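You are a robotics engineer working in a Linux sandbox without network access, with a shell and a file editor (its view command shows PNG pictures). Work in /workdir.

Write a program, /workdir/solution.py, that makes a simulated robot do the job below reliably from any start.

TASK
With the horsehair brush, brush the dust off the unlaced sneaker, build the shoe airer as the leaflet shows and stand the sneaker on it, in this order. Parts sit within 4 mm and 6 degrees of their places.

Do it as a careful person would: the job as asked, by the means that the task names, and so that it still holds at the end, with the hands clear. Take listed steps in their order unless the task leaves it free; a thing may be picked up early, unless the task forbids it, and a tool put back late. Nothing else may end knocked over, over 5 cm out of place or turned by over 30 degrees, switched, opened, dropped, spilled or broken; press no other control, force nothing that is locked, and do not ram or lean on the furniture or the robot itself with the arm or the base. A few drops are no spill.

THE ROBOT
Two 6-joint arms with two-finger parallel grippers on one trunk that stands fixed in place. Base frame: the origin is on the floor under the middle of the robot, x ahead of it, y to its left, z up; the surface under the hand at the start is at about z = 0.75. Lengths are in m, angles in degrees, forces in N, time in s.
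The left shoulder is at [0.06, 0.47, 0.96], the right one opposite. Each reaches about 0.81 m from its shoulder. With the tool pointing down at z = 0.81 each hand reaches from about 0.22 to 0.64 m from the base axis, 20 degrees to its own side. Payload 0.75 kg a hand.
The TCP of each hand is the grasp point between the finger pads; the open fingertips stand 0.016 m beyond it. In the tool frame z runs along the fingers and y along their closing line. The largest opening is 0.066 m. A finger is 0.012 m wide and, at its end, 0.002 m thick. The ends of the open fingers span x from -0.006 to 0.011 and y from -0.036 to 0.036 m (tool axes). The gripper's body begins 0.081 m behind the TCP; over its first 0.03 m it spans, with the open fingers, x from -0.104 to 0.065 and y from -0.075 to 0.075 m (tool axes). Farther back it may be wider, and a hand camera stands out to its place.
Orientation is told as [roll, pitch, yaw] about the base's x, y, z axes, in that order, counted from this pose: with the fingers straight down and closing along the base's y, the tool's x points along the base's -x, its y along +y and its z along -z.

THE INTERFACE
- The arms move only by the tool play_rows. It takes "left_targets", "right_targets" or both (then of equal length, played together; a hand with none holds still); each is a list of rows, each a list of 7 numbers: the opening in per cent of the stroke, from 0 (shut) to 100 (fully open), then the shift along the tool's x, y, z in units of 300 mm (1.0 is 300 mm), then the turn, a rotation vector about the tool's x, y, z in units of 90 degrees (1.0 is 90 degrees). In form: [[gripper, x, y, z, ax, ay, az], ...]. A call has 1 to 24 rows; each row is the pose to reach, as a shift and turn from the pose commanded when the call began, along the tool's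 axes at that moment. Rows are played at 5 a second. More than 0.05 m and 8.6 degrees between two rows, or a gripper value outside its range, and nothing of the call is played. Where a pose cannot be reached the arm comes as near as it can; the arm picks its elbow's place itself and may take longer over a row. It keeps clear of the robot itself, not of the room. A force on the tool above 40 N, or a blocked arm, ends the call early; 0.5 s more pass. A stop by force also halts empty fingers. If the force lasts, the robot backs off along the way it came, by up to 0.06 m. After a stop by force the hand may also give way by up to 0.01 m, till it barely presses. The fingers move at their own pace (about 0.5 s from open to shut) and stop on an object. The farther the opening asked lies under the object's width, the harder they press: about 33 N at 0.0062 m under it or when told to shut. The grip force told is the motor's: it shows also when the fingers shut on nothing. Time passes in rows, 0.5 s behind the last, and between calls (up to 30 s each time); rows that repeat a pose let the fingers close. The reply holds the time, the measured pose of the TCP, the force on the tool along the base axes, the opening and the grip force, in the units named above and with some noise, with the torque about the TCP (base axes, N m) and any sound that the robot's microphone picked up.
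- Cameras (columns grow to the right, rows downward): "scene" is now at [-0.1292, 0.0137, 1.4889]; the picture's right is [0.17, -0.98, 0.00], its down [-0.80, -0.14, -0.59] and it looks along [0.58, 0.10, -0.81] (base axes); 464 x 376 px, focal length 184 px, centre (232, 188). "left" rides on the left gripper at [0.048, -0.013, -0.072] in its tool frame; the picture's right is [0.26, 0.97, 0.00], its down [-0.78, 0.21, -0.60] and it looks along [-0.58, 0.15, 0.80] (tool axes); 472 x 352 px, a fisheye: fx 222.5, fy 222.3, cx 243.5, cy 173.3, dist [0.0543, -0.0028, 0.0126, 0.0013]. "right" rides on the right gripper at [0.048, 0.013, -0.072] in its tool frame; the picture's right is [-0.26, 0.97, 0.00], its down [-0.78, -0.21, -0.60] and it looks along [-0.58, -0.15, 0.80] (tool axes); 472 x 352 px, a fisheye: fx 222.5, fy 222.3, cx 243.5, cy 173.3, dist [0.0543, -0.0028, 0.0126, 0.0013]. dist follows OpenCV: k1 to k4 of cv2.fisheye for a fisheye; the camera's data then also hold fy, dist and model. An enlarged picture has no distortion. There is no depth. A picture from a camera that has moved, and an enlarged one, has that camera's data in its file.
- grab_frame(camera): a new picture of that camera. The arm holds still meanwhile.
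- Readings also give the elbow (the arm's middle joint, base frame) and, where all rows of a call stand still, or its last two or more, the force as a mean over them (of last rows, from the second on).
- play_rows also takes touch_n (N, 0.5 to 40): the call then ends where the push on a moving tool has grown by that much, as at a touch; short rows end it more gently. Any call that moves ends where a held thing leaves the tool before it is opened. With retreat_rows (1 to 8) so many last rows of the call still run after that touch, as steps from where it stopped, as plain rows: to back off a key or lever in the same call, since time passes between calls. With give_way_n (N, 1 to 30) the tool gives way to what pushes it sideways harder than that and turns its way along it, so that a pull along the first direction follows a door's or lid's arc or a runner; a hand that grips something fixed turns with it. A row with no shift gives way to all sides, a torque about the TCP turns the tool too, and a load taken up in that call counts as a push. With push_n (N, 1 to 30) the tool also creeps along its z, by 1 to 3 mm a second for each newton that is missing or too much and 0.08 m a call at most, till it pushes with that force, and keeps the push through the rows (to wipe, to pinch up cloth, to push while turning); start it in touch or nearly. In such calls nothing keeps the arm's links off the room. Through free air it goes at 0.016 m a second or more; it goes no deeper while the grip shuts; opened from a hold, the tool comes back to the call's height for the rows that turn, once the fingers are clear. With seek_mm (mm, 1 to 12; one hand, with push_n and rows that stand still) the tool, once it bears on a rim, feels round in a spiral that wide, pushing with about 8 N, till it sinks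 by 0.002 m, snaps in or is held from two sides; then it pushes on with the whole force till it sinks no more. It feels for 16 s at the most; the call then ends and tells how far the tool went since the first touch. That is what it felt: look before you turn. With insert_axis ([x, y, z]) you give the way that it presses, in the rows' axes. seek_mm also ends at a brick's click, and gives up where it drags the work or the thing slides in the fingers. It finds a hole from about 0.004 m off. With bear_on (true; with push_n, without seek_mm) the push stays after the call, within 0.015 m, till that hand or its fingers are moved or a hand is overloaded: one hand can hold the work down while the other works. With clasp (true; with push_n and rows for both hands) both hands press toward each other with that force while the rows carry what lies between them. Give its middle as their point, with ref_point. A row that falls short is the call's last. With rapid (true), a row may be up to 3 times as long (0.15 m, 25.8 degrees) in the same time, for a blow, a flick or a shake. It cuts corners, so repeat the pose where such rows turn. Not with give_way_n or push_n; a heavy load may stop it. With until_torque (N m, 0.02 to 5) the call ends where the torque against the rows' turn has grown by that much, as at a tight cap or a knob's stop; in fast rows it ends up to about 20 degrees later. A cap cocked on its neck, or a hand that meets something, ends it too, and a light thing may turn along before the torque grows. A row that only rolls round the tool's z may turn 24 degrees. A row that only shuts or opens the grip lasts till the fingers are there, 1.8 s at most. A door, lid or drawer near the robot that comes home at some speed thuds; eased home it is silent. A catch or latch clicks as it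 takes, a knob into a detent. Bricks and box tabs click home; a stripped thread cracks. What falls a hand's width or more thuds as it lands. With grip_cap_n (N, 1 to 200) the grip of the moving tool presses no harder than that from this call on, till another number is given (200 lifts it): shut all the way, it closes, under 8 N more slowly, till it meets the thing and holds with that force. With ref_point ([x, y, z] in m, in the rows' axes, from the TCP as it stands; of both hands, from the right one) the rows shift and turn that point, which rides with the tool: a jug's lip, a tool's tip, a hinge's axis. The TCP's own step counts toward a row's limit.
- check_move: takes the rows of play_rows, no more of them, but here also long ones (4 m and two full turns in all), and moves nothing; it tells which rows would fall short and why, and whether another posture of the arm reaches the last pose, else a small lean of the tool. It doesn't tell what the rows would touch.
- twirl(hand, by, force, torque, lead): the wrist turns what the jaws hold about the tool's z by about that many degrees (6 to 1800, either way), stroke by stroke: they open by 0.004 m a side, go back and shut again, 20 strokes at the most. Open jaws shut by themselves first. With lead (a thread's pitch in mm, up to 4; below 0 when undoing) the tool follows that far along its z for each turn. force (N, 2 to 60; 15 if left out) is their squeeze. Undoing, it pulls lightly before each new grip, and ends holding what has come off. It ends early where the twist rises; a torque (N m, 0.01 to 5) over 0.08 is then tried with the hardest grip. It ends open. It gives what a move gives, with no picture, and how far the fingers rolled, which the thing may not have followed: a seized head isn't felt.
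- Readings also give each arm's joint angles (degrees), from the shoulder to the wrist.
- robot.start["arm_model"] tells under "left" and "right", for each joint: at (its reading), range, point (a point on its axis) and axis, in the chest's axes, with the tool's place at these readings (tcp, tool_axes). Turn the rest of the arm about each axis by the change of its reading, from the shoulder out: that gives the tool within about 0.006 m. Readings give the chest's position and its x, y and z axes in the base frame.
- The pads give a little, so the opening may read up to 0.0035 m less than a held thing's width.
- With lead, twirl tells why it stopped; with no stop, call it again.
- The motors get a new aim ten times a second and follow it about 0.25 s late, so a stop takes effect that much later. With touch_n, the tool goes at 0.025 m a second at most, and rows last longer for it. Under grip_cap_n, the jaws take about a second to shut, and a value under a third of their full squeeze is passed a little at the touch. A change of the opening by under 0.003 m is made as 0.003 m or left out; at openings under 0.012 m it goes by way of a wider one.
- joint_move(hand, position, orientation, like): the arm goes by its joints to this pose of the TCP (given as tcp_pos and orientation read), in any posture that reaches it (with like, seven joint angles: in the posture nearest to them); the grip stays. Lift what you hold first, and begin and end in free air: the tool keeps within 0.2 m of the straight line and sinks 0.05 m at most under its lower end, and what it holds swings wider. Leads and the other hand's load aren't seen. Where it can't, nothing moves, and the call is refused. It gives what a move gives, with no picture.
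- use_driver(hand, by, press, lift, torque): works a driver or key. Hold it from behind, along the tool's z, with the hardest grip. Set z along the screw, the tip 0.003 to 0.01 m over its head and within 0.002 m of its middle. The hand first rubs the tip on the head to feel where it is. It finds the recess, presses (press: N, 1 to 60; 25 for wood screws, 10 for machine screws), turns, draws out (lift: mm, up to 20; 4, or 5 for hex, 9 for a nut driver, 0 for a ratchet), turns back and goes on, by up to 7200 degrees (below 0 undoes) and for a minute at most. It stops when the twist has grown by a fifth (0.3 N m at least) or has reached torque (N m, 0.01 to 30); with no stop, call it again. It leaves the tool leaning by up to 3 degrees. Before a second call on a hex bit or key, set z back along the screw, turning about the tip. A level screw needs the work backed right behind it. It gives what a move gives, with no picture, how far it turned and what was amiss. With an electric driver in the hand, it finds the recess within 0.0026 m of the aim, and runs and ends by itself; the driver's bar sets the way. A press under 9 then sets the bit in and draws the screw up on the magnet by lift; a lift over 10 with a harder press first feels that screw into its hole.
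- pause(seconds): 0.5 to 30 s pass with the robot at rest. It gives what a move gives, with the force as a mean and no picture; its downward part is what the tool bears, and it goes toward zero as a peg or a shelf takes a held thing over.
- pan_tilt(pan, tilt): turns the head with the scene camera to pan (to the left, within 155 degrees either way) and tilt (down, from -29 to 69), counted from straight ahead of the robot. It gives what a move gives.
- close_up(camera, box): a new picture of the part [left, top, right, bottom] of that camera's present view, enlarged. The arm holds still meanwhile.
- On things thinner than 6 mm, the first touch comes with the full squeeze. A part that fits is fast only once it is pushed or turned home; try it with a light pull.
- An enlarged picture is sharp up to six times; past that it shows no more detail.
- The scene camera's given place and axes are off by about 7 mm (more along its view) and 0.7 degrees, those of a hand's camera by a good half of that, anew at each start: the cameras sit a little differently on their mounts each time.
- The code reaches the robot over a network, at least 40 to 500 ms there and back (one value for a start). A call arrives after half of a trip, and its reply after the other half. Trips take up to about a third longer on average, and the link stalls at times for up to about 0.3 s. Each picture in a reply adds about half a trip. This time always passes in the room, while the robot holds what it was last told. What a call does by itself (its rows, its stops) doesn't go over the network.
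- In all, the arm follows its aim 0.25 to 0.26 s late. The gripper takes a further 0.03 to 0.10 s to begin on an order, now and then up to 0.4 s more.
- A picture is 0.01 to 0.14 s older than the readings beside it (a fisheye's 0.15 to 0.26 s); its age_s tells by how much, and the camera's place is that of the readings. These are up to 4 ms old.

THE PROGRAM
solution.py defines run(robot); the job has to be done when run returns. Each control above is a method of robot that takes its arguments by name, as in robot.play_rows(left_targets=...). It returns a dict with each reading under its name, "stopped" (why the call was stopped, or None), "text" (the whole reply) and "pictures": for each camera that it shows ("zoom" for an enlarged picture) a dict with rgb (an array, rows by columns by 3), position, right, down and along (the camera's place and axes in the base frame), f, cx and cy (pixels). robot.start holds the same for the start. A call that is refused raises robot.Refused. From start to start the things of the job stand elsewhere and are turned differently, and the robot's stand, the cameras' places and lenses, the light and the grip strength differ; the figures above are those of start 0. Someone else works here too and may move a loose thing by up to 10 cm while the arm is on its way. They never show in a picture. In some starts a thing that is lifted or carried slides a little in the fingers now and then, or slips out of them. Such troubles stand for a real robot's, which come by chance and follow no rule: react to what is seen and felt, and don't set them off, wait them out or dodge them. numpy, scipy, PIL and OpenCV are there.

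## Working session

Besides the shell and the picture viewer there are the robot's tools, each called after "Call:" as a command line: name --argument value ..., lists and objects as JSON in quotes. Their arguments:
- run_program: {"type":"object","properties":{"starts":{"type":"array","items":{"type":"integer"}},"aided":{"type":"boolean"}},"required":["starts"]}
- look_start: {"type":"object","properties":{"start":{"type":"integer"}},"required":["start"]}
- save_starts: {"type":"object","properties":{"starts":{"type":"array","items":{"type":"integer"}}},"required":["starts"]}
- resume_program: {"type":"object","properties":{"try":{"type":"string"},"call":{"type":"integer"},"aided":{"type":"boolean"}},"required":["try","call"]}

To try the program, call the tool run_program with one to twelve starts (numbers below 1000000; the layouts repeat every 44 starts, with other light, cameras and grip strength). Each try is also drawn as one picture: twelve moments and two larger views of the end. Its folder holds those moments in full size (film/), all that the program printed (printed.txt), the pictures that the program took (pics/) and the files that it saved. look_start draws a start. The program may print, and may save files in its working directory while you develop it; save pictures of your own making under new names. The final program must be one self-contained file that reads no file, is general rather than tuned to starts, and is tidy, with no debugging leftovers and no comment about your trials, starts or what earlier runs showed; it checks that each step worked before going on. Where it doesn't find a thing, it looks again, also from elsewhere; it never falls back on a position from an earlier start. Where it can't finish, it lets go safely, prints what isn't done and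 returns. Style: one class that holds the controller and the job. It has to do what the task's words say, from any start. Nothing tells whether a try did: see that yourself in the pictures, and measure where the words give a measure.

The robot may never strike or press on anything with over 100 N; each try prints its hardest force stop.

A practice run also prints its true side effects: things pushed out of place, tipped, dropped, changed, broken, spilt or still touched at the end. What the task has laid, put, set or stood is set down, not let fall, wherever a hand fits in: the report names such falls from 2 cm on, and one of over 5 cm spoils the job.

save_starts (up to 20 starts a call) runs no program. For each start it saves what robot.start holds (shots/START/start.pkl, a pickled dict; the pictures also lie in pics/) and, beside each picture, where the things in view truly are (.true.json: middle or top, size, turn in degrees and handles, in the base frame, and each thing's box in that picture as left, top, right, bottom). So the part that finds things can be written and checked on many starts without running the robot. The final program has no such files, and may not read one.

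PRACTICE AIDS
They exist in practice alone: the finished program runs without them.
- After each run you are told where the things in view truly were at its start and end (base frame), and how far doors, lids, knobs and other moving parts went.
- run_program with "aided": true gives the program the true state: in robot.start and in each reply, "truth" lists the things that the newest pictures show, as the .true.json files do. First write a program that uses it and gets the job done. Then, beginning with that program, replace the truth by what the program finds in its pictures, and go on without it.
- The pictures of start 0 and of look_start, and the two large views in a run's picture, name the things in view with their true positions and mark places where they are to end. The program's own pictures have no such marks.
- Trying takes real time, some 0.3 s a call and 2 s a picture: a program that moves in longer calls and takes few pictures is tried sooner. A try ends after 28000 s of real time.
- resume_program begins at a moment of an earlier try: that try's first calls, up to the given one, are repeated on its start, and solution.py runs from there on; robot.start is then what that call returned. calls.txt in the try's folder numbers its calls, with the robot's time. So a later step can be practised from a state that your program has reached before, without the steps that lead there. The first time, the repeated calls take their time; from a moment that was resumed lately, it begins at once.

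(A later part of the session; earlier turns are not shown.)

Call:
run_program --starts '[27,32,33,34]' --aided true

```text
start 27: the program ran to its end; ended at 357 s after 282 calls; force stops 0; side effects: none; picture: runs/039_start27/film.png
truly, at the start (base frame, m): horsehair brush middle [0.499, 0.073, 0.771], turned -104.0 degrees; unlaced sneaker middle [0.571, 0.326, 0.814], turned 57.0 degrees; notched airer side middle [0.265, 0.46, 0.794], turned -90.0 degrees; notched airer side middle [0.365, 0.46, 0.794], turned -90.0 degrees; heel stop middle [0.315, -0.2, 0.777], turned -90.0 degrees; airer slat middle [0.315, -0.157, 0.763], turned -90.0 degrees; airer slat middle [0.315, -0.114, 0.763], turned -90.0 degrees; airer slat middle [0.315, -0.071, 0.763], turned -90.0 degrees; airer slat middle [0.315, -0.028, 0.763], turned -90.0 degrees; airer slat middle [0.315, 0.015, 0.763], turned -90.0 degrees; airer foot middle [0.315, 0.185, 0.765], turned -90.0 degrees; airer parts board middle [0.315, 0.185, 0.759], turned -90.0 degrees; shoe stacker middle [0.591, -0.095, 0.824], turned -92.0 degrees; laced sneaker middle [0.582, -0.093, 0.805], turned 6.0 degrees
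truly, at the end (base frame, m): horsehair brush middle [0.499, 0.073, 0.771], turned -104.0 degrees; unlaced sneaker middle [0.571, 0.326, 0.814], turned 57.0 degrees; notched airer side middle [0.258, 0.184, 0.798], turned -90.0 degrees; notched airer side middle [0.374, 0.184, 0.798], turned -90.0 degrees; heel stop middle [0.313, -0.187, 0.763], turned -90.0 degrees; airer slat middle [0.315, -0.141, 0.763], turned -91.0 degrees; airer slat middle [0.315, -0.114, 0.763], turned -90.0 degrees; airer slat middle [0.315, -0.071, 0.763], turned -90.0 degrees; airer slat middle [0.315, -0.028, 0.763], turned -90.0 degrees; airer slat middle [0.315, 0.015, 0.763], turned -90.0 degrees; small spray bottle trigger middle [0.475, -0.415, 0.93], turned to -0.0 degrees (shut 0.0, open 20.0); leaflet middle [0.309, -0.449, 0.883], turned -91.0 degrees; small spray bottle middle [0.505, -0.41, 0.862], turned 10.0 degrees; shoe dryer switch middle [0.599, -0.585, 0.845], turned to -8.0 degrees (shut -8.0, open 8.0)
truly, parts that move: small spray bottle trigger turns from 0 (shut) to 20 (open) degrees: -0 at the start, -0 to -0 on the way, -0 at the end; shoe dryer switch turns from -8 (shut) to 8 (open) degrees: -8 at the start, -8 to -8 on the way, -8 at the end
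too many troubles

start 32: the program ran to its end; ended at 711 s after 222 calls; force stops 0; side effects: none; picture: runs/039_start32/film.png
truly, at the start (base frame, m): horsehair brush middle [0.548, -0.041, 0.771], turned -80.0 degrees; unlaced sneaker middle [0.603, 0.177, 0.814], turned -94.0 degrees; notched airer side middle [0.315, 0.36, 0.794], turned -90.0 degrees; notched airer side middle [0.415, 0.36, 0.794], turned -90.0 degrees; heel stop middle [0.365, -0.3, 0.777], turned -90.0 degrees; airer slat middle [0.365, -0.257, 0.763], turned -90.0 degrees; airer slat middle [0.365, -0.214, 0.763], turned -90.0 degrees; airer slat middle [0.365, -0.171, 0.763], turned -90.0 degrees; airer slat middle [0.365, -0.128, 0.763], turned -90.0 degrees; airer slat middle [0.466, 0.134, 0.763], turned -5.0 degrees; airer foot middle [0.365, 0.085, 0.765], turned -90.0 degrees; airer parts board middle [0.365, 0.085, 0.759], turned -90.0 degrees; shoe stacker middle [0.641, -0.195, 0.824], turned -92.0 degrees
truly, at the end (base frame, m): horsehair brush middle [0.548, -0.041, 0.771], turned -80.0 degrees; unlaced sneaker middle [0.603, 0.177, 0.814], turned -94.0 degrees; notched airer side middle [0.307, 0.085, 0.798], turned -90.0 degrees; notched airer side middle [0.424, 0.085, 0.798], turned -90.0 degrees; heel stop middle [0.365, 0.195, 0.816], turned -90.0 degrees; airer slat middle [0.365, -0.257, 0.763], turned -90.0 degrees; airer slat middle [0.365, -0.214, 0.763], turned -90.0 degrees; airer slat middle [0.365, -0.171, 0.763], turned -90.0 degrees; airer slat middle [0.326, -0.076, 0.763], turned -91.0 degrees; airer slat middle [0.466, 0.134, 0.763], turned -5.0 degrees; small spray bottle trigger middle [0.525, -0.515, 0.93],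 turned to -0.0 degrees (shut 0.0, open 20.0); leaflet middle [0.36, -0.54, 0.883], turned -90.0 degrees; small spray bottle middle [0.555, -0.51, 0.862], turned 10.0 degrees; shoe dryer switch middle [0.649, -0.685, 0.845], turned to -8.0 degrees (shut -8.0, open 8.0)
truly, parts that move: small spray bottle trigger turns from 0 (shut) to 20 (open) degrees: -0 at the start, -0 to -0 on the way, -0 at the end; shoe dryer switch turns from -8 (shut) to 8 (open) degrees: -8 at the start, -8 to -8 on the way, -8 at the end
too many troubles

start 33: the program ran to its end; ended at 621 s after 387 calls; force stops 0; side effects: none; picture: runs/039_start33/film.png
truly, at the start (base frame, m): horsehair brush middle [0.547, 0.077, 0.771], turned -62.0 degrees; unlaced sneaker middle [0.608, 0.349, 0.814], turned -106.0 degrees; notched airer side middle [0.315, 0.46, 0.794], turned -90.0 degrees; notched airer side middle [0.415, 0.46, 0.794], turned -90.0 degrees; heel stop middle [0.365, -0.2, 0.777], turned -90.0 degrees; airer slat middle [0.365, -0.157, 0.763], turned -90.0 degrees; airer slat middle [0.365, -0.114, 0.763], turned -90.0 degrees; airer slat middle [0.38, -0.06, 0.763], turned 82.0 degrees; airer slat middle [0.466, 0.147, 0.763], turned -2.0 degrees; airer slat middle [0.365, 0.015, 0.763], turned -90.0 degrees; airer foot middle [0.365, 0.185, 0.765], turned -90.0 degrees; shoe stacker middle [0.641, -0.095, 0.824], turned -92.0 degrees; airer parts board middle [0.365, 0.185, 0.759], turned -90.0 degrees; laced sneaker middle [0.632, -0.093, 0.805], turned 6.0 degrees; tin lid middle [0.58, -0.285, 0.767], turned -80.0 degrees; polish tin middle [0.58, -0.285, 0.759], turned -80.0 degrees
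truly, at the end (base frame, m): horsehair brush middle [0.547, 0.077, 0.771], turned -62.0 degrees; unlaced sneaker middle [0.363, 0.161, 0.894], turned -90.0 degrees; notched airer side middle [0.308, 0.185, 0.798], turned -90.0 degrees; notched airer side middle [0.424, 0.185, 0.798], turned -90.0 degrees; heel stop middle [0.364, 0.295, 0.816], turned -90.0 degrees; airer slat middle [0.366, 0.075, 0.833], turned -90.0 degrees; airer slat middle [0.366, 0.119, 0.827], turned -90.0 degrees; airer slat middle [0.364, 0.163, 0.821], turned 90.0 degrees; airer slat middle [0.367, 0.251, 0.808], turned 90.0 degrees; airer slat middle [0.366, 0.207, 0.814], turned -90.0 degrees; small spray bottle trigger middle [0.525, -0.415, 0.93], turned to -0.0 degrees (shut 0.0, open 20.0); leaflet middle [0.36, -0.44, 0.883], turned -90.0 degrees; small spray bottle middle [0.555, -0.41, 0.862], turned 10.0 degrees
truly, parts that move: small spray bottle trigger turns from 0 (shut) to 20 (open) degrees: -0 at the start, -0 to -0 on the way, -0 at the end; shoe dryer switch turns from -8 (shut) to 8 (open) degrees: -8 at the start, -8 to -8 on the way, -8 at the end
done 621.0

start 34: the program ran to its end; ended at 576 s after 347 calls; force stops 0; side effects: none; picture: runs/039_start34/film.png
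truly, at the start (base frame, m): horsehair brush middle [0.507, 0.002, 0.771], turned -87.0 degrees; unlaced sneaker middle [0.555, 0.251, 0.814], turned -104.0 degrees; notched airer side middle [0.265, 0.41, 0.794], turned -90.0 degrees; notched airer side middle [0.365, 0.41, 0.794], turned -90.0 degrees; heel stop middle [0.315, -0.25, 0.777], turned -90.0 degrees; airer slat middle [0.315, -0.207, 0.763], turned -90.0 degrees; airer slat middle [0.315, -0.164, 0.763], turned -90.0 degrees; airer slat middle [0.315, -0.121, 0.763], turned -90.0 degrees; airer slat middle [0.315, -0.078, 0.763], turned -90.0 degrees; airer slat middle [0.315, -0.035, 0.763], turned -90.0 degrees; airer foot middle [0.315, 0.135, 0.765], turned -90.0 degrees; airer parts board middle [0.315, 0.135, 0.759], turned -90.0 degrees; shoe stacker middle [0.591, -0.145, 0.824], turned -92.0 degrees; laced sneaker middle [0.582, -0.143, 0.805], turned 6.0 degrees; small spray bottle trigger middle [0.475, -0.465, 0.93], turned to -0.0 degrees (shut 0.0, open 20.0); tin lid middle [0.53, -0.335, 0.767], turned -80.0 degrees
truly, at the end (base frame, m): horsehair brush middle [0.507, 0.002, 0.771], turned -87.0 degrees; unlaced sneaker middle [0.316, 0.108, 0.894], turned -91.0 degrees; notched airer side middle [0.258, 0.134, 0.798], turned -90.0 degrees; notched airer side middle [0.374, 0.134, 0.798], turned -90.0 degrees; heel stop middle [0.313, 0.243, 0.816], turned -90.0 degrees; airer slat middle [0.314, 0.024, 0.833], turned -90.0 degrees; airer slat middle [0.316, 0.067, 0.827], turned -90.0 degrees; airer slat middle [0.317, 0.111, 0.821], turned -90.0 degrees; airer slat middle [0.317, 0.155, 0.814], turned -90.0 degrees; airer slat middle [0.315, 0.199, 0.808], turned -90.0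 degrees; small spray bottle trigger middle [0.475, -0.465, 0.93], turned to -0.0 degrees (shut 0.0, open 20.0); leaflet middle [0.313, -0.485, 0.883], turned -91.0 degrees; small spray bottle middle [0.505, -0.46, 0.862], turned 10.0 degrees; shoe dryer switch middle [0.599, -0.635, 0.845], turned to -8.0 degrees (shut -8.0, open 8.0)
truly, parts that move: small spray bottle trigger turns from 0 (shut) to 20 (open) degrees: -0 at the start, -0 to -0 on the way, -0 at the end; shoe dryer switch turns from -8 (shut) to 8 (open) degrees: -8 at the start, -8 to -8 on the way, -8 at the end
done 576.1
```

```bash
cd /workdir; for k in 27 32 33 34; do echo "=== $k"; grep -v '  m \|off place\|STATION\|CLEAN\| picked' runs/039_start$k/dev.txt | cut -c1-420 | sed 's/up\[0. 0. 1.\]//g'; done
```

```text
=== 27
#0 CHECKPOINT prepare
#21 FIND slat
#22 FOUND (318 -19 756.0 y0.7) (319 -62 756.0 y0.8) (320 -148 756.0 y0.6) (319 -105 756.0 y0.7) (318 24 756.0 y0.7) 6s
#22 FIND heel stop
#23 FOUND (321 -191 756.0 y0.4) 3s
#23 FIND brush
#24 FOUND (502 84 750.0 y76.2) 2s
#24 FIND sneaker
#25 FOUND (574 342 749.0 y58.4) 4s
#25 CHECKPOINT calibrate_arms
#49 CHECKPOINT build_airer
#51 PICK side left cost 1.1 grasp [ -0.  -4.  52.   0.   0. -90.] lean 0 t=98
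#60 PUT side left (58 0 4.0 y-0.0)
#76 RELEASED side off [ 1.1 -0.5  0.   0.   0.   0.3] misplaced [1.7 0.5 0. ] TRUE(59 -1 798 y-90 t0) err(0.1 1.1 0.9) t=136
#77 PICK side left cost 1.0 grasp [ -0.  -4.  52.   0.   0. -90.] lean 0 t=136
#86 PUT side left (-58 0 4.0 y0.0)
#102 RELEASED side off [ 0.5 -0.6  0.   0.   0.   0.1] misplaced [0.8 0.6 0. ] TRUE(-57 -1 798 y-90 t0) err(-0.5 -0.3 0.9) t=175
#103 PICK heel stop right cost 18.4 grasp [-25.   0.  39.   0. -10.   0.] lean -24 t=175
#112 PUT heel stop right (0 -111 68.6 y0.1)
#117 TROUBLE RuntimeError("a pose is out of the right hand's reach") go<put<put<carry<bring<install<build_airer t=201
#117 CHECKPOINT t1
#117 RECOVER
#118 PUT heel stop right (-1 -385 -0.2 y-0.2)
#208 FIND heel stop
#213 FOUND (316 -157 765.4 y2.3)up[ 0.04 -1.    0.03]TRUE(-2 -372 763 y-90 t90) err(2.9 0.4 3.0) 45s
#226 TROUBLE RuntimeError('no hand can take the heel stop where it is to go') carry<stand_up<bring<install<build_airer t=298
#226 CHECKPOINT t2
#226 RECOVER
#240 TROUBLE RuntimeError('no hand can take the heel stop where it is to go') carry<stand_up<bring<install<build_airer t=298
#240 CHECKPOINT t3
#240 RECOVER
#254 TROUBLE RuntimeError('no hand can take the heel stop where it is to go') carry<stand_up<bring<install<build_airer t=298
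#254 CHECKPOINT t4
#254 RECOVER
#268 TROUBLE RuntimeError('no hand can take the heel stop where it is to go') carry<stand_up<bring<install<build_airer t=298
#268 CHECKPOINT t5
#268 RECOVER
#282 TROUBLE RuntimeError('no hand can take the heel stop where it is to go') carry<stand_up<bring<install<build_airer t=298
#282 CHECKPOINT t6
#282 CHECKPOINT end
=== 32
#0 CHECKPOINT prepare
#21 FIND slat
#27 FOUND (356 -128 756.0 y-0.2) (356 -257 756.0 y-0.4) (356 -214 756.0 y-0.3) (356 -171 756.0 y-0.3) (310 -313 756.0 y0.6) 13s
#27 FIND heel stop
#33 FOUND (356 -301 756.0 y-0.5) 8s
#33 FIND brush
#34 FOUND (539 -41 750.0 y-80.1) 2s
#34 FIND sneaker
#35 FOUND (598 173 749.0 y-94.0) 4s
#35 CHECKPOINT calibrate_arms
#58 CHECKPOINT build_airer
#60 PICK side left cost 1.0 grasp [ -0.  -4.  52.   0.   0. -90.] lean 0 t=130
#69 PUT side left (58 0 4.0 y0.0)
#85 RELEASED side off [ 1.  -0.4  0.   0.   0.   0.1] misplaced [1.3 0.4 0. ] TRUE(58 -1 798 y-90 t0) err(1.0 0.2 0.9) t=172
#86 PICK side left cost 0.8 grasp [ -0.  -4.  52.   0.   0. -90.] lean 0 t=172
#95 PUT side left (-58 0 4.0 y0.0)
#111 RELEASED side off [ 0.  -0.5  0.   0.   0.   0. ] misplaced [0.1 0.5 0. ] TRUE(-58 -1 798 y-90 t0) err(0.0 0.8 0.9) t=216
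#112 PICK heel stop right cost 17.4 grasp [-25.   0.  39.   0. -10.   0.] lean -24 t=216
#121 PUT heel stop right (0 -66 62.6 y0.1)
#138 RELEASED heel stop off [ 0.8  0.8  0.   0.   0.  -0.1] misplaced [0.8 0.9 0. ] TRUE(0 -66 840 y-90 t0) err(0.4 0.3 -0.5) t=263
#138 PICK heel stop left cost 0.9 grasp [ 4.  0. 38.  0.  0.  0.] lean 0 t=263
#147 PUT heel stop left (0 110 38.3 y0.1)
#163 RELEASED heel stop off [-0.2  0.5  0.   0.   0.  -0. ] misplaced [0.2 0.6 0. ] TRUE(0 110 816 y-90 t0) err(0.4 0.1 -0.8) t=301
#164 PICK slat right cost 11.1 grasp [  1.   0.  23.   0. -10.   0.] lean 0 t=301
#167 TROUBLE RuntimeError('the slat is not where it was') watch<pick<pick<carry<bring<install<build_airer t=328
#167 CHECKPOINT t1
#167 RECOVER
#168 FIND slat
#173 FOUND (317 -76 756.0 y-1.1)TRUE(-39 -161 763 y-91 t0) err(-1.7 -0.5 0.4) 51s
#180 FIND slat
#221 FOUND (425 342 792.6 y73.2)up[0.52 0.13 0.84]TRUE(101 49 763 y-5 t0) err(-29.9 208.6 35.8) 406s
#222 CHECKPOINT end
=== 33
#0 CHECKPOINT prepare
#21 FIND slat
#29 FOUND (363 16 756.0 y0.3) (363 -157 756.0 y0.1) (363 -114 756.0 y0.1) (378 -60 756.0 y-7.7) (464 148 756.0 y88.6) 20s
#29 FIND heel stop
#30 FOUND (364 -200 756.0 y-0.1) 2s
#30 FIND brush
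#31 FOUND (544 78 750.0 y-61.6) 2s
#31 FIND sneaker
#32 FOUND (606 349 749.0 y-105.2) 4s
#32 CHECKPOINT calibrate_arms
#56 CHECKPOINT build_airer
#58 PICK side left cost 1.2 grasp [ -0.  -4.  52.   0.   0. -90.] lean 0 t=127
#67 PUT side left (58 0 4.0 y-0.0)
#83 RELEASED side off [ 1.2 -0.5  0.   0.   0.   0.2] misplaced [1.6 0.5 0. ] TRUE(59 -1 798 y-90 t0) err(0.2 0.5 0.9) t=169
#84 PICK side left cost 1.1 grasp [ -0.  -4.  52.   0.   0. -90.] lean 0 t=169
#93 PUT side left (-58 0 4.0 y-0.0)
#109 RELEASED side off [0.3 0.2 0.  0.  0.  0. ] misplaced [0.3 0.2 0. ] TRUE(-58 0 798 y-90 t0) err(0.3 0.1 0.9) t=210
#110 PICK heel stop right cost 20.8 grasp [-28.   0.  40.   0. -20.   0.] lean -30 t=210
#119 PUT heel stop right (0 -110 68.6 y-0.3)
#137 RELEASED heel stop off [-1.4  0.6  0.   0.   0.   0.2] misplaced [1.4 0.8 0. ] TRUE(-2 -110 846 y-90 t0) err(1.0 0.4 -0.4) t=257
#137 PICK heel stop left cost 0.7 grasp [ 4.  0. 38.  0.  0.  0.] lean 0 t=257
#147 PUT heel stop left (0 110 38.3 y-0.4)
#163 RELEASED heel stop off [-0.9  0.3  0.   0.   0.   0.4] misplaced [1.  0.7 0. ] TRUE(-1 109 816 y-90 t0) err(-0.3 1.1 -0.8) t=295
#164 PICK slat left cost 9.8 grasp [ -4.   0.  21.   0.  -0. 180.] lean 10 t=295
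#174 PUT slat left (-0 66 44.4 y179.6)
#190 RELEASED slat off [-0.9 -0.   0.   0.   0.   0.4] misplaced [1.  0.6 0. ] TRUE(1 65 808 y90 t0) err(-0.2 0.8 -0.2) t=338
#191 PICK slat left cost 1.6 grasp [ 4.  0. 21.  0.  0.  0.] lean 0 t=338
#200 PUT slat left (0 22 50.4 y-0.4)
#216 RELEASED slat off [ 0.4  0.4  0.   0.   0.  -0. ] misplaced [0.4 0.4 0. ] TRUE(1 21 814 y-90 t0) err(-0.7 1.2 -0.1) t=377
#217 PICK slat left cost 2.5 grasp [  1.   0.  23.   0. -10.   0.] lean -10 t=377
#227 PUT slat left (0 -22 56.5 y-0.4)
#243 RELEASED slat off [4.8 0.1 0.  0.  0.  0.3] misplaced [4.9 0.4 0. ] TRUE(5 -23 821 y90 t0) err(-0.1 0.9 -1.1) t=418
#244 PICK slat left cost 1.2 grasp [ 4.  0. 21.  0.  0.  0.] lean 0 t=418
#253 PUT slat left (0 -22 56.5 y-0.4)
#269 RELEASED slat off [-0.9 -0.   0.   0.   0.   0.3] misplaced [0.9 0.4 0. ] TRUE(-1 -23 821 y90 t0) err(0.2 0.8 -1.1) t=455
#270 PICK slat left cost 6.2 grasp [-12.   0.  23.   0. -10.   0.] lean -20 t=455
#280 PUT slat left (0 -66 62.6 y-0.4)
#296 RELEASED slat off [ 1.4 -0.1  0.   0.   0.   0.3] misplaced [1.4 0.6 0. ] TRUE(1 -67 827 y-90 t0) err(0.5 0.7 -1.0) t=496
#297 PICK slat right cost 6.3 grasp [-18.   0.  24.   0. -30.   0.] lean -10 t=496
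#306 PUT slat right (0 -110 68.6 y-0.3)
#358 RELEASED slat off [0.4 0.1 0.  0.  0.  0.2] misplaced [0.4 0.3 0. ] TRUE(0 -110 833 y-90 t0) err(0.7 -0.0 -0.9) t=578
#364 CHECKPOINT stand_sneaker
#365 PICK sneaker left cost 9.1 grasp [-86. -35.  78.   1.  13. 171.] lean 0 t=578
#374 PUT sneaker left (0 -34 72.9 y-90.0)
#387 RELEASED sneaker off [ 0.7 -1.3  0.  -0.  -0.  -0.1] misplaced [0.8 1.6 0. ] TRUE(-3 -24 894 y-90 t8) err(2.2 -0.3 -3.3) t=621
#387 CHECKPOINT end
=== 34
#0 CHECKPOINT prepare
#21 FIND slat
#22 FOUND (314 -91 756.0 y-0.8) (312 -220 756.0 y-0.9) (315 -48 756.0 y-0.6) (313 -134 756.0 y-0.9) (313 -177 756.0 y-0.7) 6s
#22 FIND heel stop
#23 FOUND (312 -264 756.0 y-0.9) 4s
#23 FIND brush
#24 FOUND (507 -13 750.0 y-87.4) 2s
#24 FIND sneaker
#25 FOUND (561 233 749.0 y-104.6) 4s
#25 CHECKPOINT calibrate_arms
#49 CHECKPOINT build_airer
#51 PICK side left cost 1.1 grasp [ -0.  -4.  52.   0.   0. -90.] lean 0 t=102
#60 PUT side left (58 0 4.0 y0.0)
#76 RELEASED side off [ 1.2 -0.4  0.   0.   0.   0.3] misplaced [1.7 0.5 0. ] TRUE(59 -1 798 y-90 t0) err(0.2 -0.4 0.9) t=142
#77 PICK side left cost 0.9 grasp [ -0.  -4.  52.   0.   0. -90.] lean 0 t=142
#86 PUT side left (-58 0 4.0 y0.0)
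#102 RELEASED side off [ 0.4 -0.6  0.   0.   0.   0.1] misplaced [0.7 0.6 0. ] TRUE(-57 -1 798 y-90 t0) err(-0.6 1.2 0.9) t=183
#103 PICK heel stop right cost 17.6 grasp [-25.   0.  39.   0. -10.   0.] lean -24 t=183
#112 PUT heel stop right (0 -111 68.6 y0.1)
#129 RELEASED heel stop off [-1.1  0.9  0.   0.   0.   0.1] misplaced [1.1 1.  0. ] TRUE(-1 -110 846 y-90 t0) err(-1.7 0.4 -0.4) t=228
#129 PICK heel stop left cost 0.9 grasp [ 4.  0. 38.  0.  0.  0.] lean 0 t=228
#138 PUT heel stop left (0 109 38.3 y0.1)
#154 RELEASED heel stop off [-2.2  0.   0.   0.   0.   0. ] misplaced [2.2 0.  0. ] TRUE(-2 109 816 y-90 t0) err(1.2 0.5 -0.8) t=265
#155 PICK slat left cost 6.8 grasp [ 4.  0. 21.  0.  0.  0.] lean 0 t=265
#165 PUT slat left (0 65 44.4 y0.1)
#181 RELEASED slat off [-1.  -0.1  0.   0.   0.   0. ] misplaced [1.  0.1 0. ] TRUE(-1 65 808 y-90 t0) err(0.9 0.4 -0.2) t=307
#182 PICK slat left cost 3.0 grasp [ 4.  0. 21.  0.  0.  0.] lean -10 t=307
#192 PUT slat left (-0 21 50.4 y0.1)
#208 RELEASED slat off [ 0.8  0.   0.   0.   0.  -0.1] misplaced [0.8 0.2 0. ] TRUE(1 21 814 y-90 t0) err(0.1 0.5 -0.1) t=348
#209 PICK slat left cost 5.7 grasp [  1.   0.  23.   0. -10.   0.] lean -20 t=348
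#219 PUT slat left (0 -23 56.5 y0.1)
#235 RELEASED slat off [ 0.6  0.1  0.   0.   0.  -0.2] misplaced [0.6 0.3 0. ] TRUE(1 -23 821 y-90 t0) err(-0.7 0.6 -1.1) t=388
#236 PICK slat right cost 3.6 grasp [  1.   0.  23.   0. -10.   0.] lean 0 t=388
#245 PUT slat right (0 -67 62.6 y0.1)
#261 RELEASED slat off [ 0.7  0.1  0.   0.   0.  -0.2] misplaced [0.7 0.3 0. ] TRUE(1 -67 827 y-90 t0) err(-1.2 0.6 -1.0) t=427
#262 PICK slat right cost 2.9 grasp [ 4.  0. 21.  0.  0.  0.] lean -10 t=427
#271 STOP stopped in row 5 (right hand): the held thing left the tool; the commanded pose is now the measured one
#271 TROUBLE RuntimeError('the right hand was stopped') play<drive<go<lift<pick<pick<carry<bring<install<build_airer t=443
#271 CHECKPOINT t1
#271 RECOVER
#275 FIND slat
#280 FOUND (313 -223 756.0 y-0.8)TRUE(0 -345 763 y-90 t0) err(-4.8 0.3 0.4) 56s
#293 PICK slat right cost 4.1 grasp [17.  0. 21.  0.  0.  0.] lean -10 t=459
#302 PUT slat right (0 -111 68.6 y-0.1)
#318 RELEASED slat off [-1.1  0.7  0.   0.   0.  -0.1] misplaced [1.1 0.8 0. ] TRUE(-1 -111 833 y-90 t0) err(-1.6 0.8 -0.9) t=533
#324 CHECKPOINT stand_sneaker
#325 PICK sneaker left cost 8.9 grasp [-78.  36.  78.   8.   1.   8.] lean 0 t=533
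#334 PUT sneaker left (0 -34 72.9 y-90.0)
#347 RELEASED sneaker off [ 3.3  1.1 -0.  -0.  -0.  -0.6] misplaced [3.8 2.5 0. ] TRUE(1 -26 894 y-91 t8) err(0.3 -0.9 -2.9) t=576
#347 CHECKPOINT end
```

```bash
cd /workdir; awk '/^#103 /,/^#214 /' runs/039_start27/dev.txt | cut -c1-250 | head -70; cat src/f_kinds.py
```

```text
#103  m heel stop OK 81/96 s0.83 (321 -191 756.0 y0.5) TRUE(0 -385 777 y-90 t0) err(4.6 -0.3 -0.1)  heel stop[ 0.  -0.1  0.   0.   0.   0.1] 0.1s
#103 PICK heel stop right cost 18.4 grasp [-25.   0.  39.   0. -10.   0.] lean -24 t=175
#106  m heel stop OK 67/72 s0.96 (320 -191 755.9 y0.5) TRUE(0 -385 777 y-90 t0) err(3.8 -0.1 -0.2) tool[ 0.5  0.7 -2.2  0.  -0.2  0. ] heel stop[-0.8  0.2 -0.1 -0.2  0.  -0. ] 0.1s
#109  m heel stop OK 77/82 s0.96 (320 -191 755.8 y0.5) TRUE(0 -385 777 y-90 t0) err(3.8 -0.2 -0.3) tool[ 0.1  0.1 -0.5 -0.1  0.  -0. ] heel stop[ 0.  -0.2 -0.1 -0.2 -0.   0. ] 0.1s
#112  picked w=14.1
#112 PUT heel stop right (0 -111 68.6 y0.1)
#117  m heel stop BAD 66/131 348/426 s0.31 (317 87 876.8 y0.6) TRUE(0 -107 884 y-90 t3) err(1.1 0.4 13.7) tool[0. 0. 0. 0. 0. 0.] [0. 0. 0. 0. 0. 0.] foot[0. 0. 0. 0. 0. 0.] 0.7s
#117  m heel stop BAD 80/111 344/427 s0.34 (317 87 876.8 y0.6) TRUE(0 -107 884 y-90 t3) err(1.1 0.4 13.7) tool[0. 0. 0. 0. 0. 0.] [0. 0. 0. 0. 0. 0.] foot[0. 0. 0. 0. 0. 0.] 1.2s
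#117  m heel stop BAD 87/135 322/400 s0.42 (302 87 870.3 y0.8) TRUE(0 -107 884 y-90 t3) err(-6.8 0.3 6.0) tool[0. 0. 0. 0. 0. 0.] [0. 0. 0. 0. 0. 0.] foot[0. 0. 0. 0. 0. 0.] 0.9s
#117  m heel stop OK 76/110 342/427 s0.88 (323 90 880.0 y2.7) TRUE(0 -107 884 y-90 t3) err(3.8 2.3 16.6) tool[ 0.1 -0.   0.1 -0.1  0.   0. ] [ 0.2  0.3  1.4 -2.3 11.3 -2.3] foot[0. 0. 0. 0. 0. 0.] 1.0s
#117   off place [ 5.8  6.8 55.3  2.7 -9.   2.1] F [-2 -6 -1]
#117 TROUBLE RuntimeError("a pose is out of the right hand's reach") go<put<put<carry<bring<install<build_airer t=201
#117 CHECKPOINT t1
#117 RECOVER
#118  m foot OK 633/692 s0.86 (316 194 756.0 y0.7) TRUE(0 0 765 y-90 t0) err(0.0 0.0 0.0)  foot[ 0.1 -0.   0.   0.   0.   0. ] 0.2s
#118 PUT heel stop right (-1 -385 -0.2 y-0.2)
#123  m heel stop OK 74/93 s0.94 (313 -213 796.2 y0.1) TRUE(-13 -406 804 y-92 t29) err(10.2 7.6 11.1) tool[ 0.6  0.3 -0.5 -0.2  0.2  0. ] [-0.6  0.4  1.4  0.   1.  -0.2] 0.2s
#123   off place [ -7.3 -22.1  40.2 -24.4   1.8  -0.1] F [0 0 2]
#127  m heel stop OK 57/84 s0.80 (321 -203 779.3 y0.7) TRUE(-5 -396 789 y-92 t28) err(9.4 7.2 9.3) tool[-0.2 -0.3 -0.2 -0.   0.1 -0. ] [ 0.5  0.4  2.3 -0.2 -0.6  0.5] 0.2s
#127   off place [  1.  -12.2  23.4 -23.9  -0.9  -0. ] F [-3 -5  2]
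#131  m heel stop OK 61/82 s0.76 (321 -204 764.6 y1.4) TRUE(-5 -396 777 y-95 t28) err(7.2 7.0 6.6) tool[ 0.   0.3 -0.1 -0.   0.1  0. ] [ 1.4  0.   0.7 -0.2 -5.9  0.9] 0.2s
#131   off place [  0.6 -12.4   8.8 -24.   -6.2  -0.4] F [-3  0 16]
#135  m heel stop OK 54/72 s0.74 (322 -205 788.5 y2.2) TRUE(-4 -396 802 y-93 t28) err(7.7 5.9 5.5) tool[ 0.4 -0.1 -0.3  0.1  0.1  0. ] [-0.1  0.   0.5  0.  -0.  -0.2] 0.2s
#135   off place [  1.9 -13.5  32.6 -23.9  -5.4   0.6] F [ 0  1 -5]
#139  m heel stop OK 56/73 s0.60 (321 -202 779.9 y1.0) TRUE(-5 -393 793 y-92 t29) err(9.2 5.9 6.0) tool[ 0.1 -0.2  0.1 -0.   0.1  0.1] [-0.5 -0.   0.3  0.  -0.5  0.1] 0.2s
#139   off place [  0.7 -10.4  24.1 -23.8  -0.6   0.3] F [-4 -6  1]
#143  m heel stop OK 65/94 s0.87 (321 -202 762.2 y1.6) TRUE(-4 -393 777 y-94 t28) err(6.8 5.9 4.1) tool[-0.3  0.3 -0.4 -0.   0.1  0.1] [ 1.8 -0.   0.4  0.1 -4.1  0.4] 0.2s
#143   off place [  0.6 -10.7   6.4 -24.6  -4.3   0.1] F [-4 -2 16]
#147  m heel stop OK 67/86 s0.74 (321 -203 786.6 y2.7) TRUE(-4 -393 802 y-92 t28) err(6.9 5.2 3.6) tool[ 0.4 -0.2  0.   0.   0.2 -0. ] [-0.  -0.  -0.1  0.2 -0.2 -0.2] 0.1s
#147   off place [  0.6 -11.4  30.8 -24.6  -3.8   1.4] F [ 0  1 -6]
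#151  m heel stop OK 63/83 s0.75 (322 -202 779.4 y0.5) TRUE(-2 -392 795 y-92 t28) err(7.2 4.9 3.5) tool[-0.1 -0.3 -0.3  0.1  0.2  0.1] [ 0.1 -0.   0.2  0.3  0.2 -0. ] 0.2s
#151   off place [  1.4 -10.5  23.6 -24.    0.1  -0. ] F [-3 -5  0]
#155  m heel stop OK 76/97 s0.89 (321 -201 761.6 y0.3) TRUE(-2 -391 777 y-95 t28) err(5.9 5.3 3.6) tool[ 0.2  0.1 -0.2 -0.   0.1 -0. ] [ 0.5 -0.1 -0.4  0.1 -2.3  0. ] 0.1s
#155   off place [  1.1  -9.2   5.8 -24.6  -2.7  -0.9] F [ 0  2 12]
#159  m heel stop OK 72/91 s0.74 (323 -200 788.0 y1.8) TRUE(-1 -390 803 y-92 t27) err(6.2 5.0 4.0) tool[ 0.1  0.  -0.1 -0.   0.1 -0. ] [-0.3  0.1  0.  -0.  -0.7  0. ] 0.2s
#159   off place [  2.5  -8.6  32.2 -24.1  -2.7   0.8] F [ 1  1 -6]
#163  m heel stop OK 65/86 s0.73 (320 -204 780.5 y0.5) TRUE(-3 -394 796 y-93 t27) err(6.7 4.6 3.5) tool[ 0.  -0.5 -0.1  0.   0.1 -0. ] [-0.1 -0.   0.2  0.   0.1 -0.1] 0.2s
#163   off place [ -0.1 -12.8  24.6 -24.   -0.   -0. ] F [-4 -5  1]
#167  m heel stop OK 73/101 s0.76 (320 -203 761.8 y0.8) TRUE(-5 -393 777 y-94 t27) err(6.9 4.5 3.7) tool[-0.3  0.2 -0.2  0.   0.1  0.1] [ 0.2 -0.  -0.3 -0.2 -3.2  0.4] 0.2s
#167   off place [ -0.6 -11.9   5.9 -24.4  -3.7  -0.5] F [-5 -4 14]
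#171  m heel stop OK 72/97 s0.74 (321 -202 787.0 y1.8) TRUE(-4 -392 802 y-93 t27) err(7.1 5.2 4.0) tool[ 0.5 -0.5 -0.   0.   0.1 -0. ] [ 0.2 -0.  -0.2 -0.1 -0.2 -0.1] 0.2s
#171   off place [  0.7 -10.4  31.1 -24.2  -3.4   0.6] F [ 1  2 -5]
#175  m heel stop OK 65/93 s0.72 (321 -202 781.2 y0.9) TRUE(-3 -393 796 y-92 t27) err(7.5 5.3 4.3) tool[-0.1 -0.1 -0.2  0.   0.1 -0. ] [ 0.1  0.  -0.4 -0.  -0.7 -0.2] 0.2s
#175   off place [  1.1 -11.   25.3 -23.6  -0.9   0.2] F [-5 -6  0]
#179  m heel stop OK 73/99 s0.75 (321 -204 762.0 y1.4) TRUE(-4 -394 777 y-93 t29) err(6.8 5.4 3.9) tool[-0.3  0.4 -0.3 -0.1  0.   0. ] [ 0.5 -0.1 -0.2  0.1 -4.1  0.3] 0.2s
#179   off place [  0.4 -12.2   6.2 -24.9  -3.8   0.1] F [-4 -5 14]
#183  m heel stop OK 77/100 s0.83 (323 -201 786.1 y2.8) TRUE(-1 -391 801 y-92 t28) err(6.2 4.5 4.1) tool[ 0.3 -0.5  0.1  0.   0.1  0. ] [ 0.   0.   0.2  0.2 -0.3 -0.5] 0.2s
#183   off place [  3.  -10.   30.3 -24.2  -4.    1.4] F [ 1  3 -5]
#187  m heel stop OK 70/97 s0.80 (322 -202 780.0 y0.9) TRUE(-2 -392 795 y-92 t28) err(7.3 5.1 4.0) tool[ 0.3 -0.2 -0.5 -0.   0.   0. ] [ 0.2 -0.  -0.2  0.2 -0.  -0.2] 0.2s
#187   off place [  1.7 -10.5  24.2 -24.3  -0.2   0.3] F [-4 -6  1]
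#191  m heel stop OK 87/119 s0.84 (322 -201 762.4 y0.6) TRUE(-2 -392 777 y-94 t28) err(6.2 5.4 4.4) tool[-0.3  0.3 -0.   0.   0.  -0. ] [ 0.8 -0.1 -0.3 -0.2 -3.1  0.5] 0.2s
#191   off place [  1.6 -10.2   6.6 -24.6  -3.3  -0.6] F [0 0 9]
#195  m heel stop OK 77/106 s0.74 (323 -201 787.2 y1.9) TRUE(-1 -391 802 y-92 t27) err(6.1 4.5 4.2) tool[ 0.3 -0.7  0.  -0.1  0.   0. ] [-0.1  0.1  0.1  0.1 -0.4 -0.1] 0.2s
#195   off place [  2.6 -10.1  31.4 -24.3  -3.2   0.7] F [ 1  0 -6]
#199  m heel stop OK 79/106 s0.74 (320 -203 782.5 y1.1) TRUE(-4 -394 797 y-92 t27) err(6.9 5.2 4.6) tool[ 0.   0.  -0.1  0.   0.   0. ] [ 0.1  0.1 -0.2  0.  -0.8 -0.1] 0.2s
#199   off place [ -0.4 -12.2  26.6 -23.8  -1.1   0.4] F [-4 -5  1]
#203  m heel stop OK 87/119 s0.83 (319 -205 762.4 y0.8) TRUE(-5 -395 777 y-94 t28) err(6.5 4.8 4.4) tool[-0.2  0.3 -0.3 -0.   0.  -0. ] [ 0.3 -0.1  0.2 -0.1 -3.6  0.4] 0.2s
#203   off place [ -1.  -13.8   6.6 -24.6  -3.6  -0.6] F [-2 -2 14]
#208 FIND heel stop
#212  m board BAD 7/7 s0.72 (316 194 756.0 y0.7)  tool[0. 0. 0. 0. 0. 0.] 0.1s
#213 FOUND (316 -157 765.4 y2.3)up[ 0.04 -1.    0.03]TRUE(-2 -372 763 y-90 t90) err(2.9 0.4 3.0) 45s
#214  m foot OK 677/708 s0.84 (316 194 756.0 y0.7)   foot[0.1 0.  0.  0.  0.  0. ] 0.3s
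# ---------------------------------------------------------------- how the things are found and held

FINGERTIP = shift(4.2 * MM, 0, 17.9 * MM)


def rolled(angle, height):
    return shift(z=height * MM) @ spin(x=angle) @ shift(z=-height * MM)


def resting(shape, at):
    """A pose raised or lowered till the shape touches the ground."""
    return shift(z=-apply(at, shape.corners)[:, 2].min()) @ at


def leaning(shape, height, angles):
    """A thing rolled onto an edge, as a slanting hand takes or leaves it; each pose with a cost."""
    return [((angle / 10) ** 2, resting(shape, rolled(angle, height))) for angle in angles]


def rolled_back(lean, width):
    """How far the brush has failed to roll with a slanting hand. It holds the fingers wider then."""
    askew = np.interp(width / MM, (39.2, 41.3, 43.7), (0, 8, 22))
    return rolled(-np.clip(turn_of(lean)[0] / DEG, -askew, askew), 32)


def grasps_along(site, jaws, offsets, tilts=range(-40, 41, 10), leans=((0, np.eye(4)),), flips=(0, 0)):
    """Tool poses that close across a site's x axis with the fingertips at it. jaws tells in mm how
    far the fingers are open round the thing, between which widths they are on it, and how far they
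    reach down its sides. flips is the cost of having the camera behind the fingers and ahead."""
    gape, narrowest, widest, depth = np.array(jaws) * MM
    return [Record(key=object(), gape=gape, widths=(narrowest, widest), depth=depth, leans=leans,
                   cost=abs(offset) / 40 + (tilt / 25) ** 2 + flips[flip],
                   at=site @ shift(offset * MM, 0, 5 * MM * math.sin(abs(tilt) * DEG))
                   @ spin(y=tilt) @ spin(z=180 * flip) @ DOWN @ inverse(FINGERTIP))
            for offset, tilt, flip in itertools.product(offsets, tilts, (0, 1))]


def sideways(middle, beyond, *more):
    """Grasps of a thing that lies on either side, with the fingertips some mm beyond its middle."""
    return [grasp for roll in (90, -90)
            for grasp in grasps_along(middle @ spin(x=roll) @ shift(z=-beyond * MM), *more)]


def pinches(side, x, tilts, cost=0):
    """Grasps of the wall beside the sneaker's ankle, on its right (-1) or its left side (1)."""
    wall = shift(x * MM, side * 38 * MM, 60 * MM) @ spin(x=8.5 * side, z=8.5 * side)
    return grasps_along(wall, (36, 4, 21, 32), [0], tilts,
                        leaning(SNEAKER[0], 76, np.arange(0, 29, 7) * -side),
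                        (cost + 1 - side, cost + 1 + side))


def backed_off(tool, height):
    """A tool's pose raised by some height in the plane of its fingers."""
    way = (0, 0, 1) - tool[2, 1] * tool[:3, 1]
    return shift(*way * height / way[2]) @ tool


# Beside the robot's platform there is room only for the thin ends of the fingers.
SIDE_GRASPS = [grasp for z, jaws, offsets, cost in ((34, (26, 4, 13, 35), (-15, 0), 0),
                                                    (45, (18, 4, 13, 24), (-3,), 3))
               for grasp in grasps_along(shift(z=z * MM) @ spin(z=90), jaws, offsets,
                                         range(-30, 31, 10), flips=(cost, cost))]
HEEL_STOP_SITE, HEEL_STOP_JAWS = shift(z=20 * MM), (38, 11, 20, 22)
BRUSH_SITE, BRUSH_JAWS = shift(z=18 * MM), (58, 34, 45, 24)
BRUSH_LEANS = leaning(BRUSH[1], 32, (0, -8, 8, -16, 16, -22, 22))
BRUSH_ON_SIDE = sideways(shift(z=20.8 * MM), 6, (62, 25, 47, 26), (-32, 32))
BRUSH_ON_BACK = grasps_along(shift(z=36 * MM) @ spin(x=180), (58, 34, 45, 36), (-30, 30))
# For brushing it is held at the end that works, where a push has no leverage on the grip. Its
# other end is on the camera's side.
BRUSHING_GRASPS = [grasp for grasp in grasps_along(BRUSH_SITE, BRUSH_JAWS, (-38, 38), (-12, -3, 6), BRUSH_LEANS[:3])
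                   if grasp.at[0, 0] * grasp.at[0, 3] < 0]
PINCHES = {side: pinches(side, -66, [-10]) for side in (-1, 1)}

# A search goes by grain and yaws, after a fall also by rests; sharpness is the share of the edges
# that a good fit meets. A toppled thing is lifted by one of its rescues, and the other hand has it
# upright by one of its takings. play: how it may shift in the fingers. slack: how far from its
# place it may end.
FIXTURE_KIND = dict(sharpness=0.9, grain=4 * MM, yaws=range(-45, 46, 5), rests=[])
PART_KIND = dict(play=spread([1.5, 0.2, 1], [0.5, 2, 0.4]), slack=4 * MM)
SIDE_KIND = dict(PART_KIND, sharpness=0.85, grain=3 * MM, yaws=range(0, 360, 4),
                 rests=[spin(y=angle) for angle in (0, 30, -30, 60, -60, 90, -90)],
                 rescues=sideways(shift(0, -22 * MM, 26.2 * MM) @ spin(z=90), 1.9, (63, 48, 57, 8), [0], (-8, 0, 8)),
                 takings=grasps_along(shift(z=26 * MM) @ spin(z=90), (26, 4, 13, 35), (-70, 30, 42)),
                 grasps=SIDE_GRASPS)
SLAT_KIND = dict(PART_KIND, sharpness=0.92, grain=2 * MM, yaws=range(0, 180, 4), rescues=[], takings=[],
                 rests=[spin(y=angle) for angle in (0, 15, -15, 32, -32)] + [spin(x=25), spin(x=-25)],
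                 grasps=grasps_along(shift(z=3.5 * MM), (27, 11, 20, 12), range(-26, 27, 13),
                                     leans=leaning(SLAT, 9, (0, -10, 10, -20, 20))))
HEEL_STOP_KIND = dict(SLAT_KIND, sharpness=0.85, rests=[spin(x=angle) for angle in (0, 30, -30, 60, -60, 90)],
                      rescues=sideways(shift(z=21 * MM), 4, (56, 37, 47, 12), (-38, 38)),
                      takings=grasps_along(HEEL_STOP_SITE, HEEL_STOP_JAWS, (-24, 24)),
                      grasps=grasps_along(HEEL_STOP_SITE, HEEL_STOP_JAWS, range(-26, 27, 13),
                                          leans=leaning(HEEL_STOP, 28, (0, -15, 15, -24, 24, -30, 30))))
BRUSH_KIND = dict(sharpness=0.98, grain=3 * MM, yaws=range(0, 180, 8), slack=8 * MM,
                  rests=[spin(x=angle) for angle in (0, 90, -90, 180)],
                  rescues=BRUSH_ON_SIDE + BRUSH_ON_BACK,
                  takings=grasps_along(BRUSH_SITE, BRUSH_JAWS, (-26, 26)),
                  grasps=grasps_along(BRUSH_SITE, BRUSH_JAWS, range(-24, 25, 12), range(-50, 51, 10), BRUSH_LEANS),
                  play=spread([1.5, 0.6, 1.5], [2.5, 3, 1]))
SNEAKER_KIND = dict(sharpness=0.58, grain=4 * MM, yaws=range(0, 360, 8), rests=[spin()], slack=10 * MM,
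                    rescues=[], takings=[],
                    grasps=sum((PINCHES[side] + pinches(side, -82, (0, 10, 20), 3) for side in (-1, 1)), []),
                    play=spread([1.5, 0.3, 1.2], [3, 3, 2]))


# ---------------------------------------------------------------- places

def tipped(y, z, angle):
    """A side with its high end tipped down, from that end's shift in millimetres."""
    return shift(0, (y - 124.8) * MM, z * MM) @ spin(x=angle) @ shift(y=124.8 * MM)


# The ways into a place, as poses seen from it. A side is hardly shorter than its slot: one end
# goes in first and slides up to the slot's end, then the other end comes down.
LAY_DOWN = [shift(z=12 * MM), shift(z=-4 * MM)]
BACK_IN = [shift(x * MM, 0, z * MM) for x, z in ((7, 14), (4, 3), (1, -3))]
DROP_IN = [shift(z=z * MM) for z in (21, 14, 14, -2.5)]
SLIDE_IN = [tipped(*step) for step in ((5, 23, 3), (5, 17, 3), (5, 7, 3), (-2, 7, 3), (-2, 7, 3),
                                       (-2, 7, 3), (-2, 6, 0), (0, -2.5, 0))]


def make_place(at, parent, entry=LAY_DOWN, cost=0):
    return frame(at, parent, entry=entry, cost=cost)


def has_hold(arm):
    return arm.grasp.widths[0] < arm.width < arm.grasp.widths[1]


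def toppled(thing):
    return world(thing)[2, 2] < 0.55


def loosened(hold):
    """Whether a load has turned or slid so far in the fingers that it needs a new grasp."""
    slide = gap(FINGERTIP, hold @ FINGERTIP)
    return norm(slide[:3]) > 12 * MM or norm(slide[3:]) > 26 * DEG


def sits(thing, places, share=1):
    return any(misplaced(thing, world(place)).max() < share * thing.slack for place in places)


# ---------------------------------------------------------------- the dusty part of the sneaker

def upper_at(along, up):
    """Points on the sneaker's upper. along counts the stations from the heel by the right side
    round the toe; up is 0 at the sole, 1 at half height, 2 at the top and 3 on the middle line."""
    rings = SNEAKER_RINGS[1:] * MM
    loop = np.concatenate([rings[..., [0, 1, 3]], rings[:, ::-1, [0, 2, 3]]], 1)
    grid = np.concatenate([loop, (loop[-1:] + loop[-1:, ::-1]) / 2 + (0, 0, 2 * MM)])
    where = np.broadcast_arrays(np.expand_dims(up, -1), np.expand_dims(along, -1), range(3))
    return ndimage.map_coordinates(grid, where, order=1, mode='grid-wrap')


def make_patch(side, along, up):
    """A part of the upper: points for lengthwise strokes that rise and fall over it, its axes
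    (along, up and out), and spots to watch."""
    u, v = 11.5 + side * (11.5 - np.mean(along)), np.mean(up)
    length, height = np.ptp(along) / 2, np.ptp(up) / 2
    ahead = unit(upper_at(u + 0.7, v) - upper_at(u - 0.7, v))
    out = unit(np.cross(ahead, upper_at(u, v + 0.45) - upper_at(u, v - 0.45)))
    phases, shares = np.arange(18) * math.tau / 18, np.linspace(-1, 1, 8)
    return Record(key=object(), side=side, gain=0, axes=np.array([ahead, np.cross(out, ahead), out]).T,
                  points=upper_at(u + length * np.cos(3 * phases), v + height * np.sin(phases + 0.35)),
                  spots=upper_at(u + 0.7 * length * shares, v + 1.2 * height * shares[:, None]))


def make_patches():
    """Two rows of patches from heel to toe on either side. All of the heel goes with the right."""
    low, high = (0.35, 0.85), (1.3, 1.75)
    heel = [make_patch(-1, along, up) for along in ((-2.5, -0.7), (-0.3, 1.5)) for up in (low, high)]
    return heel + [make_patch(side, along, up) for side in (-1, 1) for along, up in (
        ((1.9, 3.3), low), ((1.9, 3.3), high), ((3.5, 4.8), low), ((3.5, 4.7), high),
        ((5.0, 6.2), low), ((4.85, 5.95), high), ((6.4, 7.6), low), ((6.0, 7.1), high),
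        ((7.8, 9.1), (0.45, 1.05)), ((7.2, 8.4), (1.4, 1.75)), ((9.0, 10.7), (0.85, 1.45)),
        ((8.0, 9.6), (1.9, 2.5)))]


def brush_poses(patch, end):
    """Poses of the brush across a patch's strokes, with a corner at one end of its bristles at the
    origin and the rest slanting away; each with a cost. Strokes along the brush would turn it in
    the fingers."""
    for roll, pitch, yaw in itertools.product((-23, 23), (19, 11, 4), (0, -30, 30)):
        at = pose(axes=patch.axes) @ spin(roll, pitch * end, 90 * end + yaw)
        corner = min(BRUSH[1].corners, key=lambda corner: apply(at, corner) @ patch.axes[:, 2])
        yield Record(cost=((19 - pitch) / 9) ** 2 + abs(yaw) / 25, at=at @ shift(*-corner))
```

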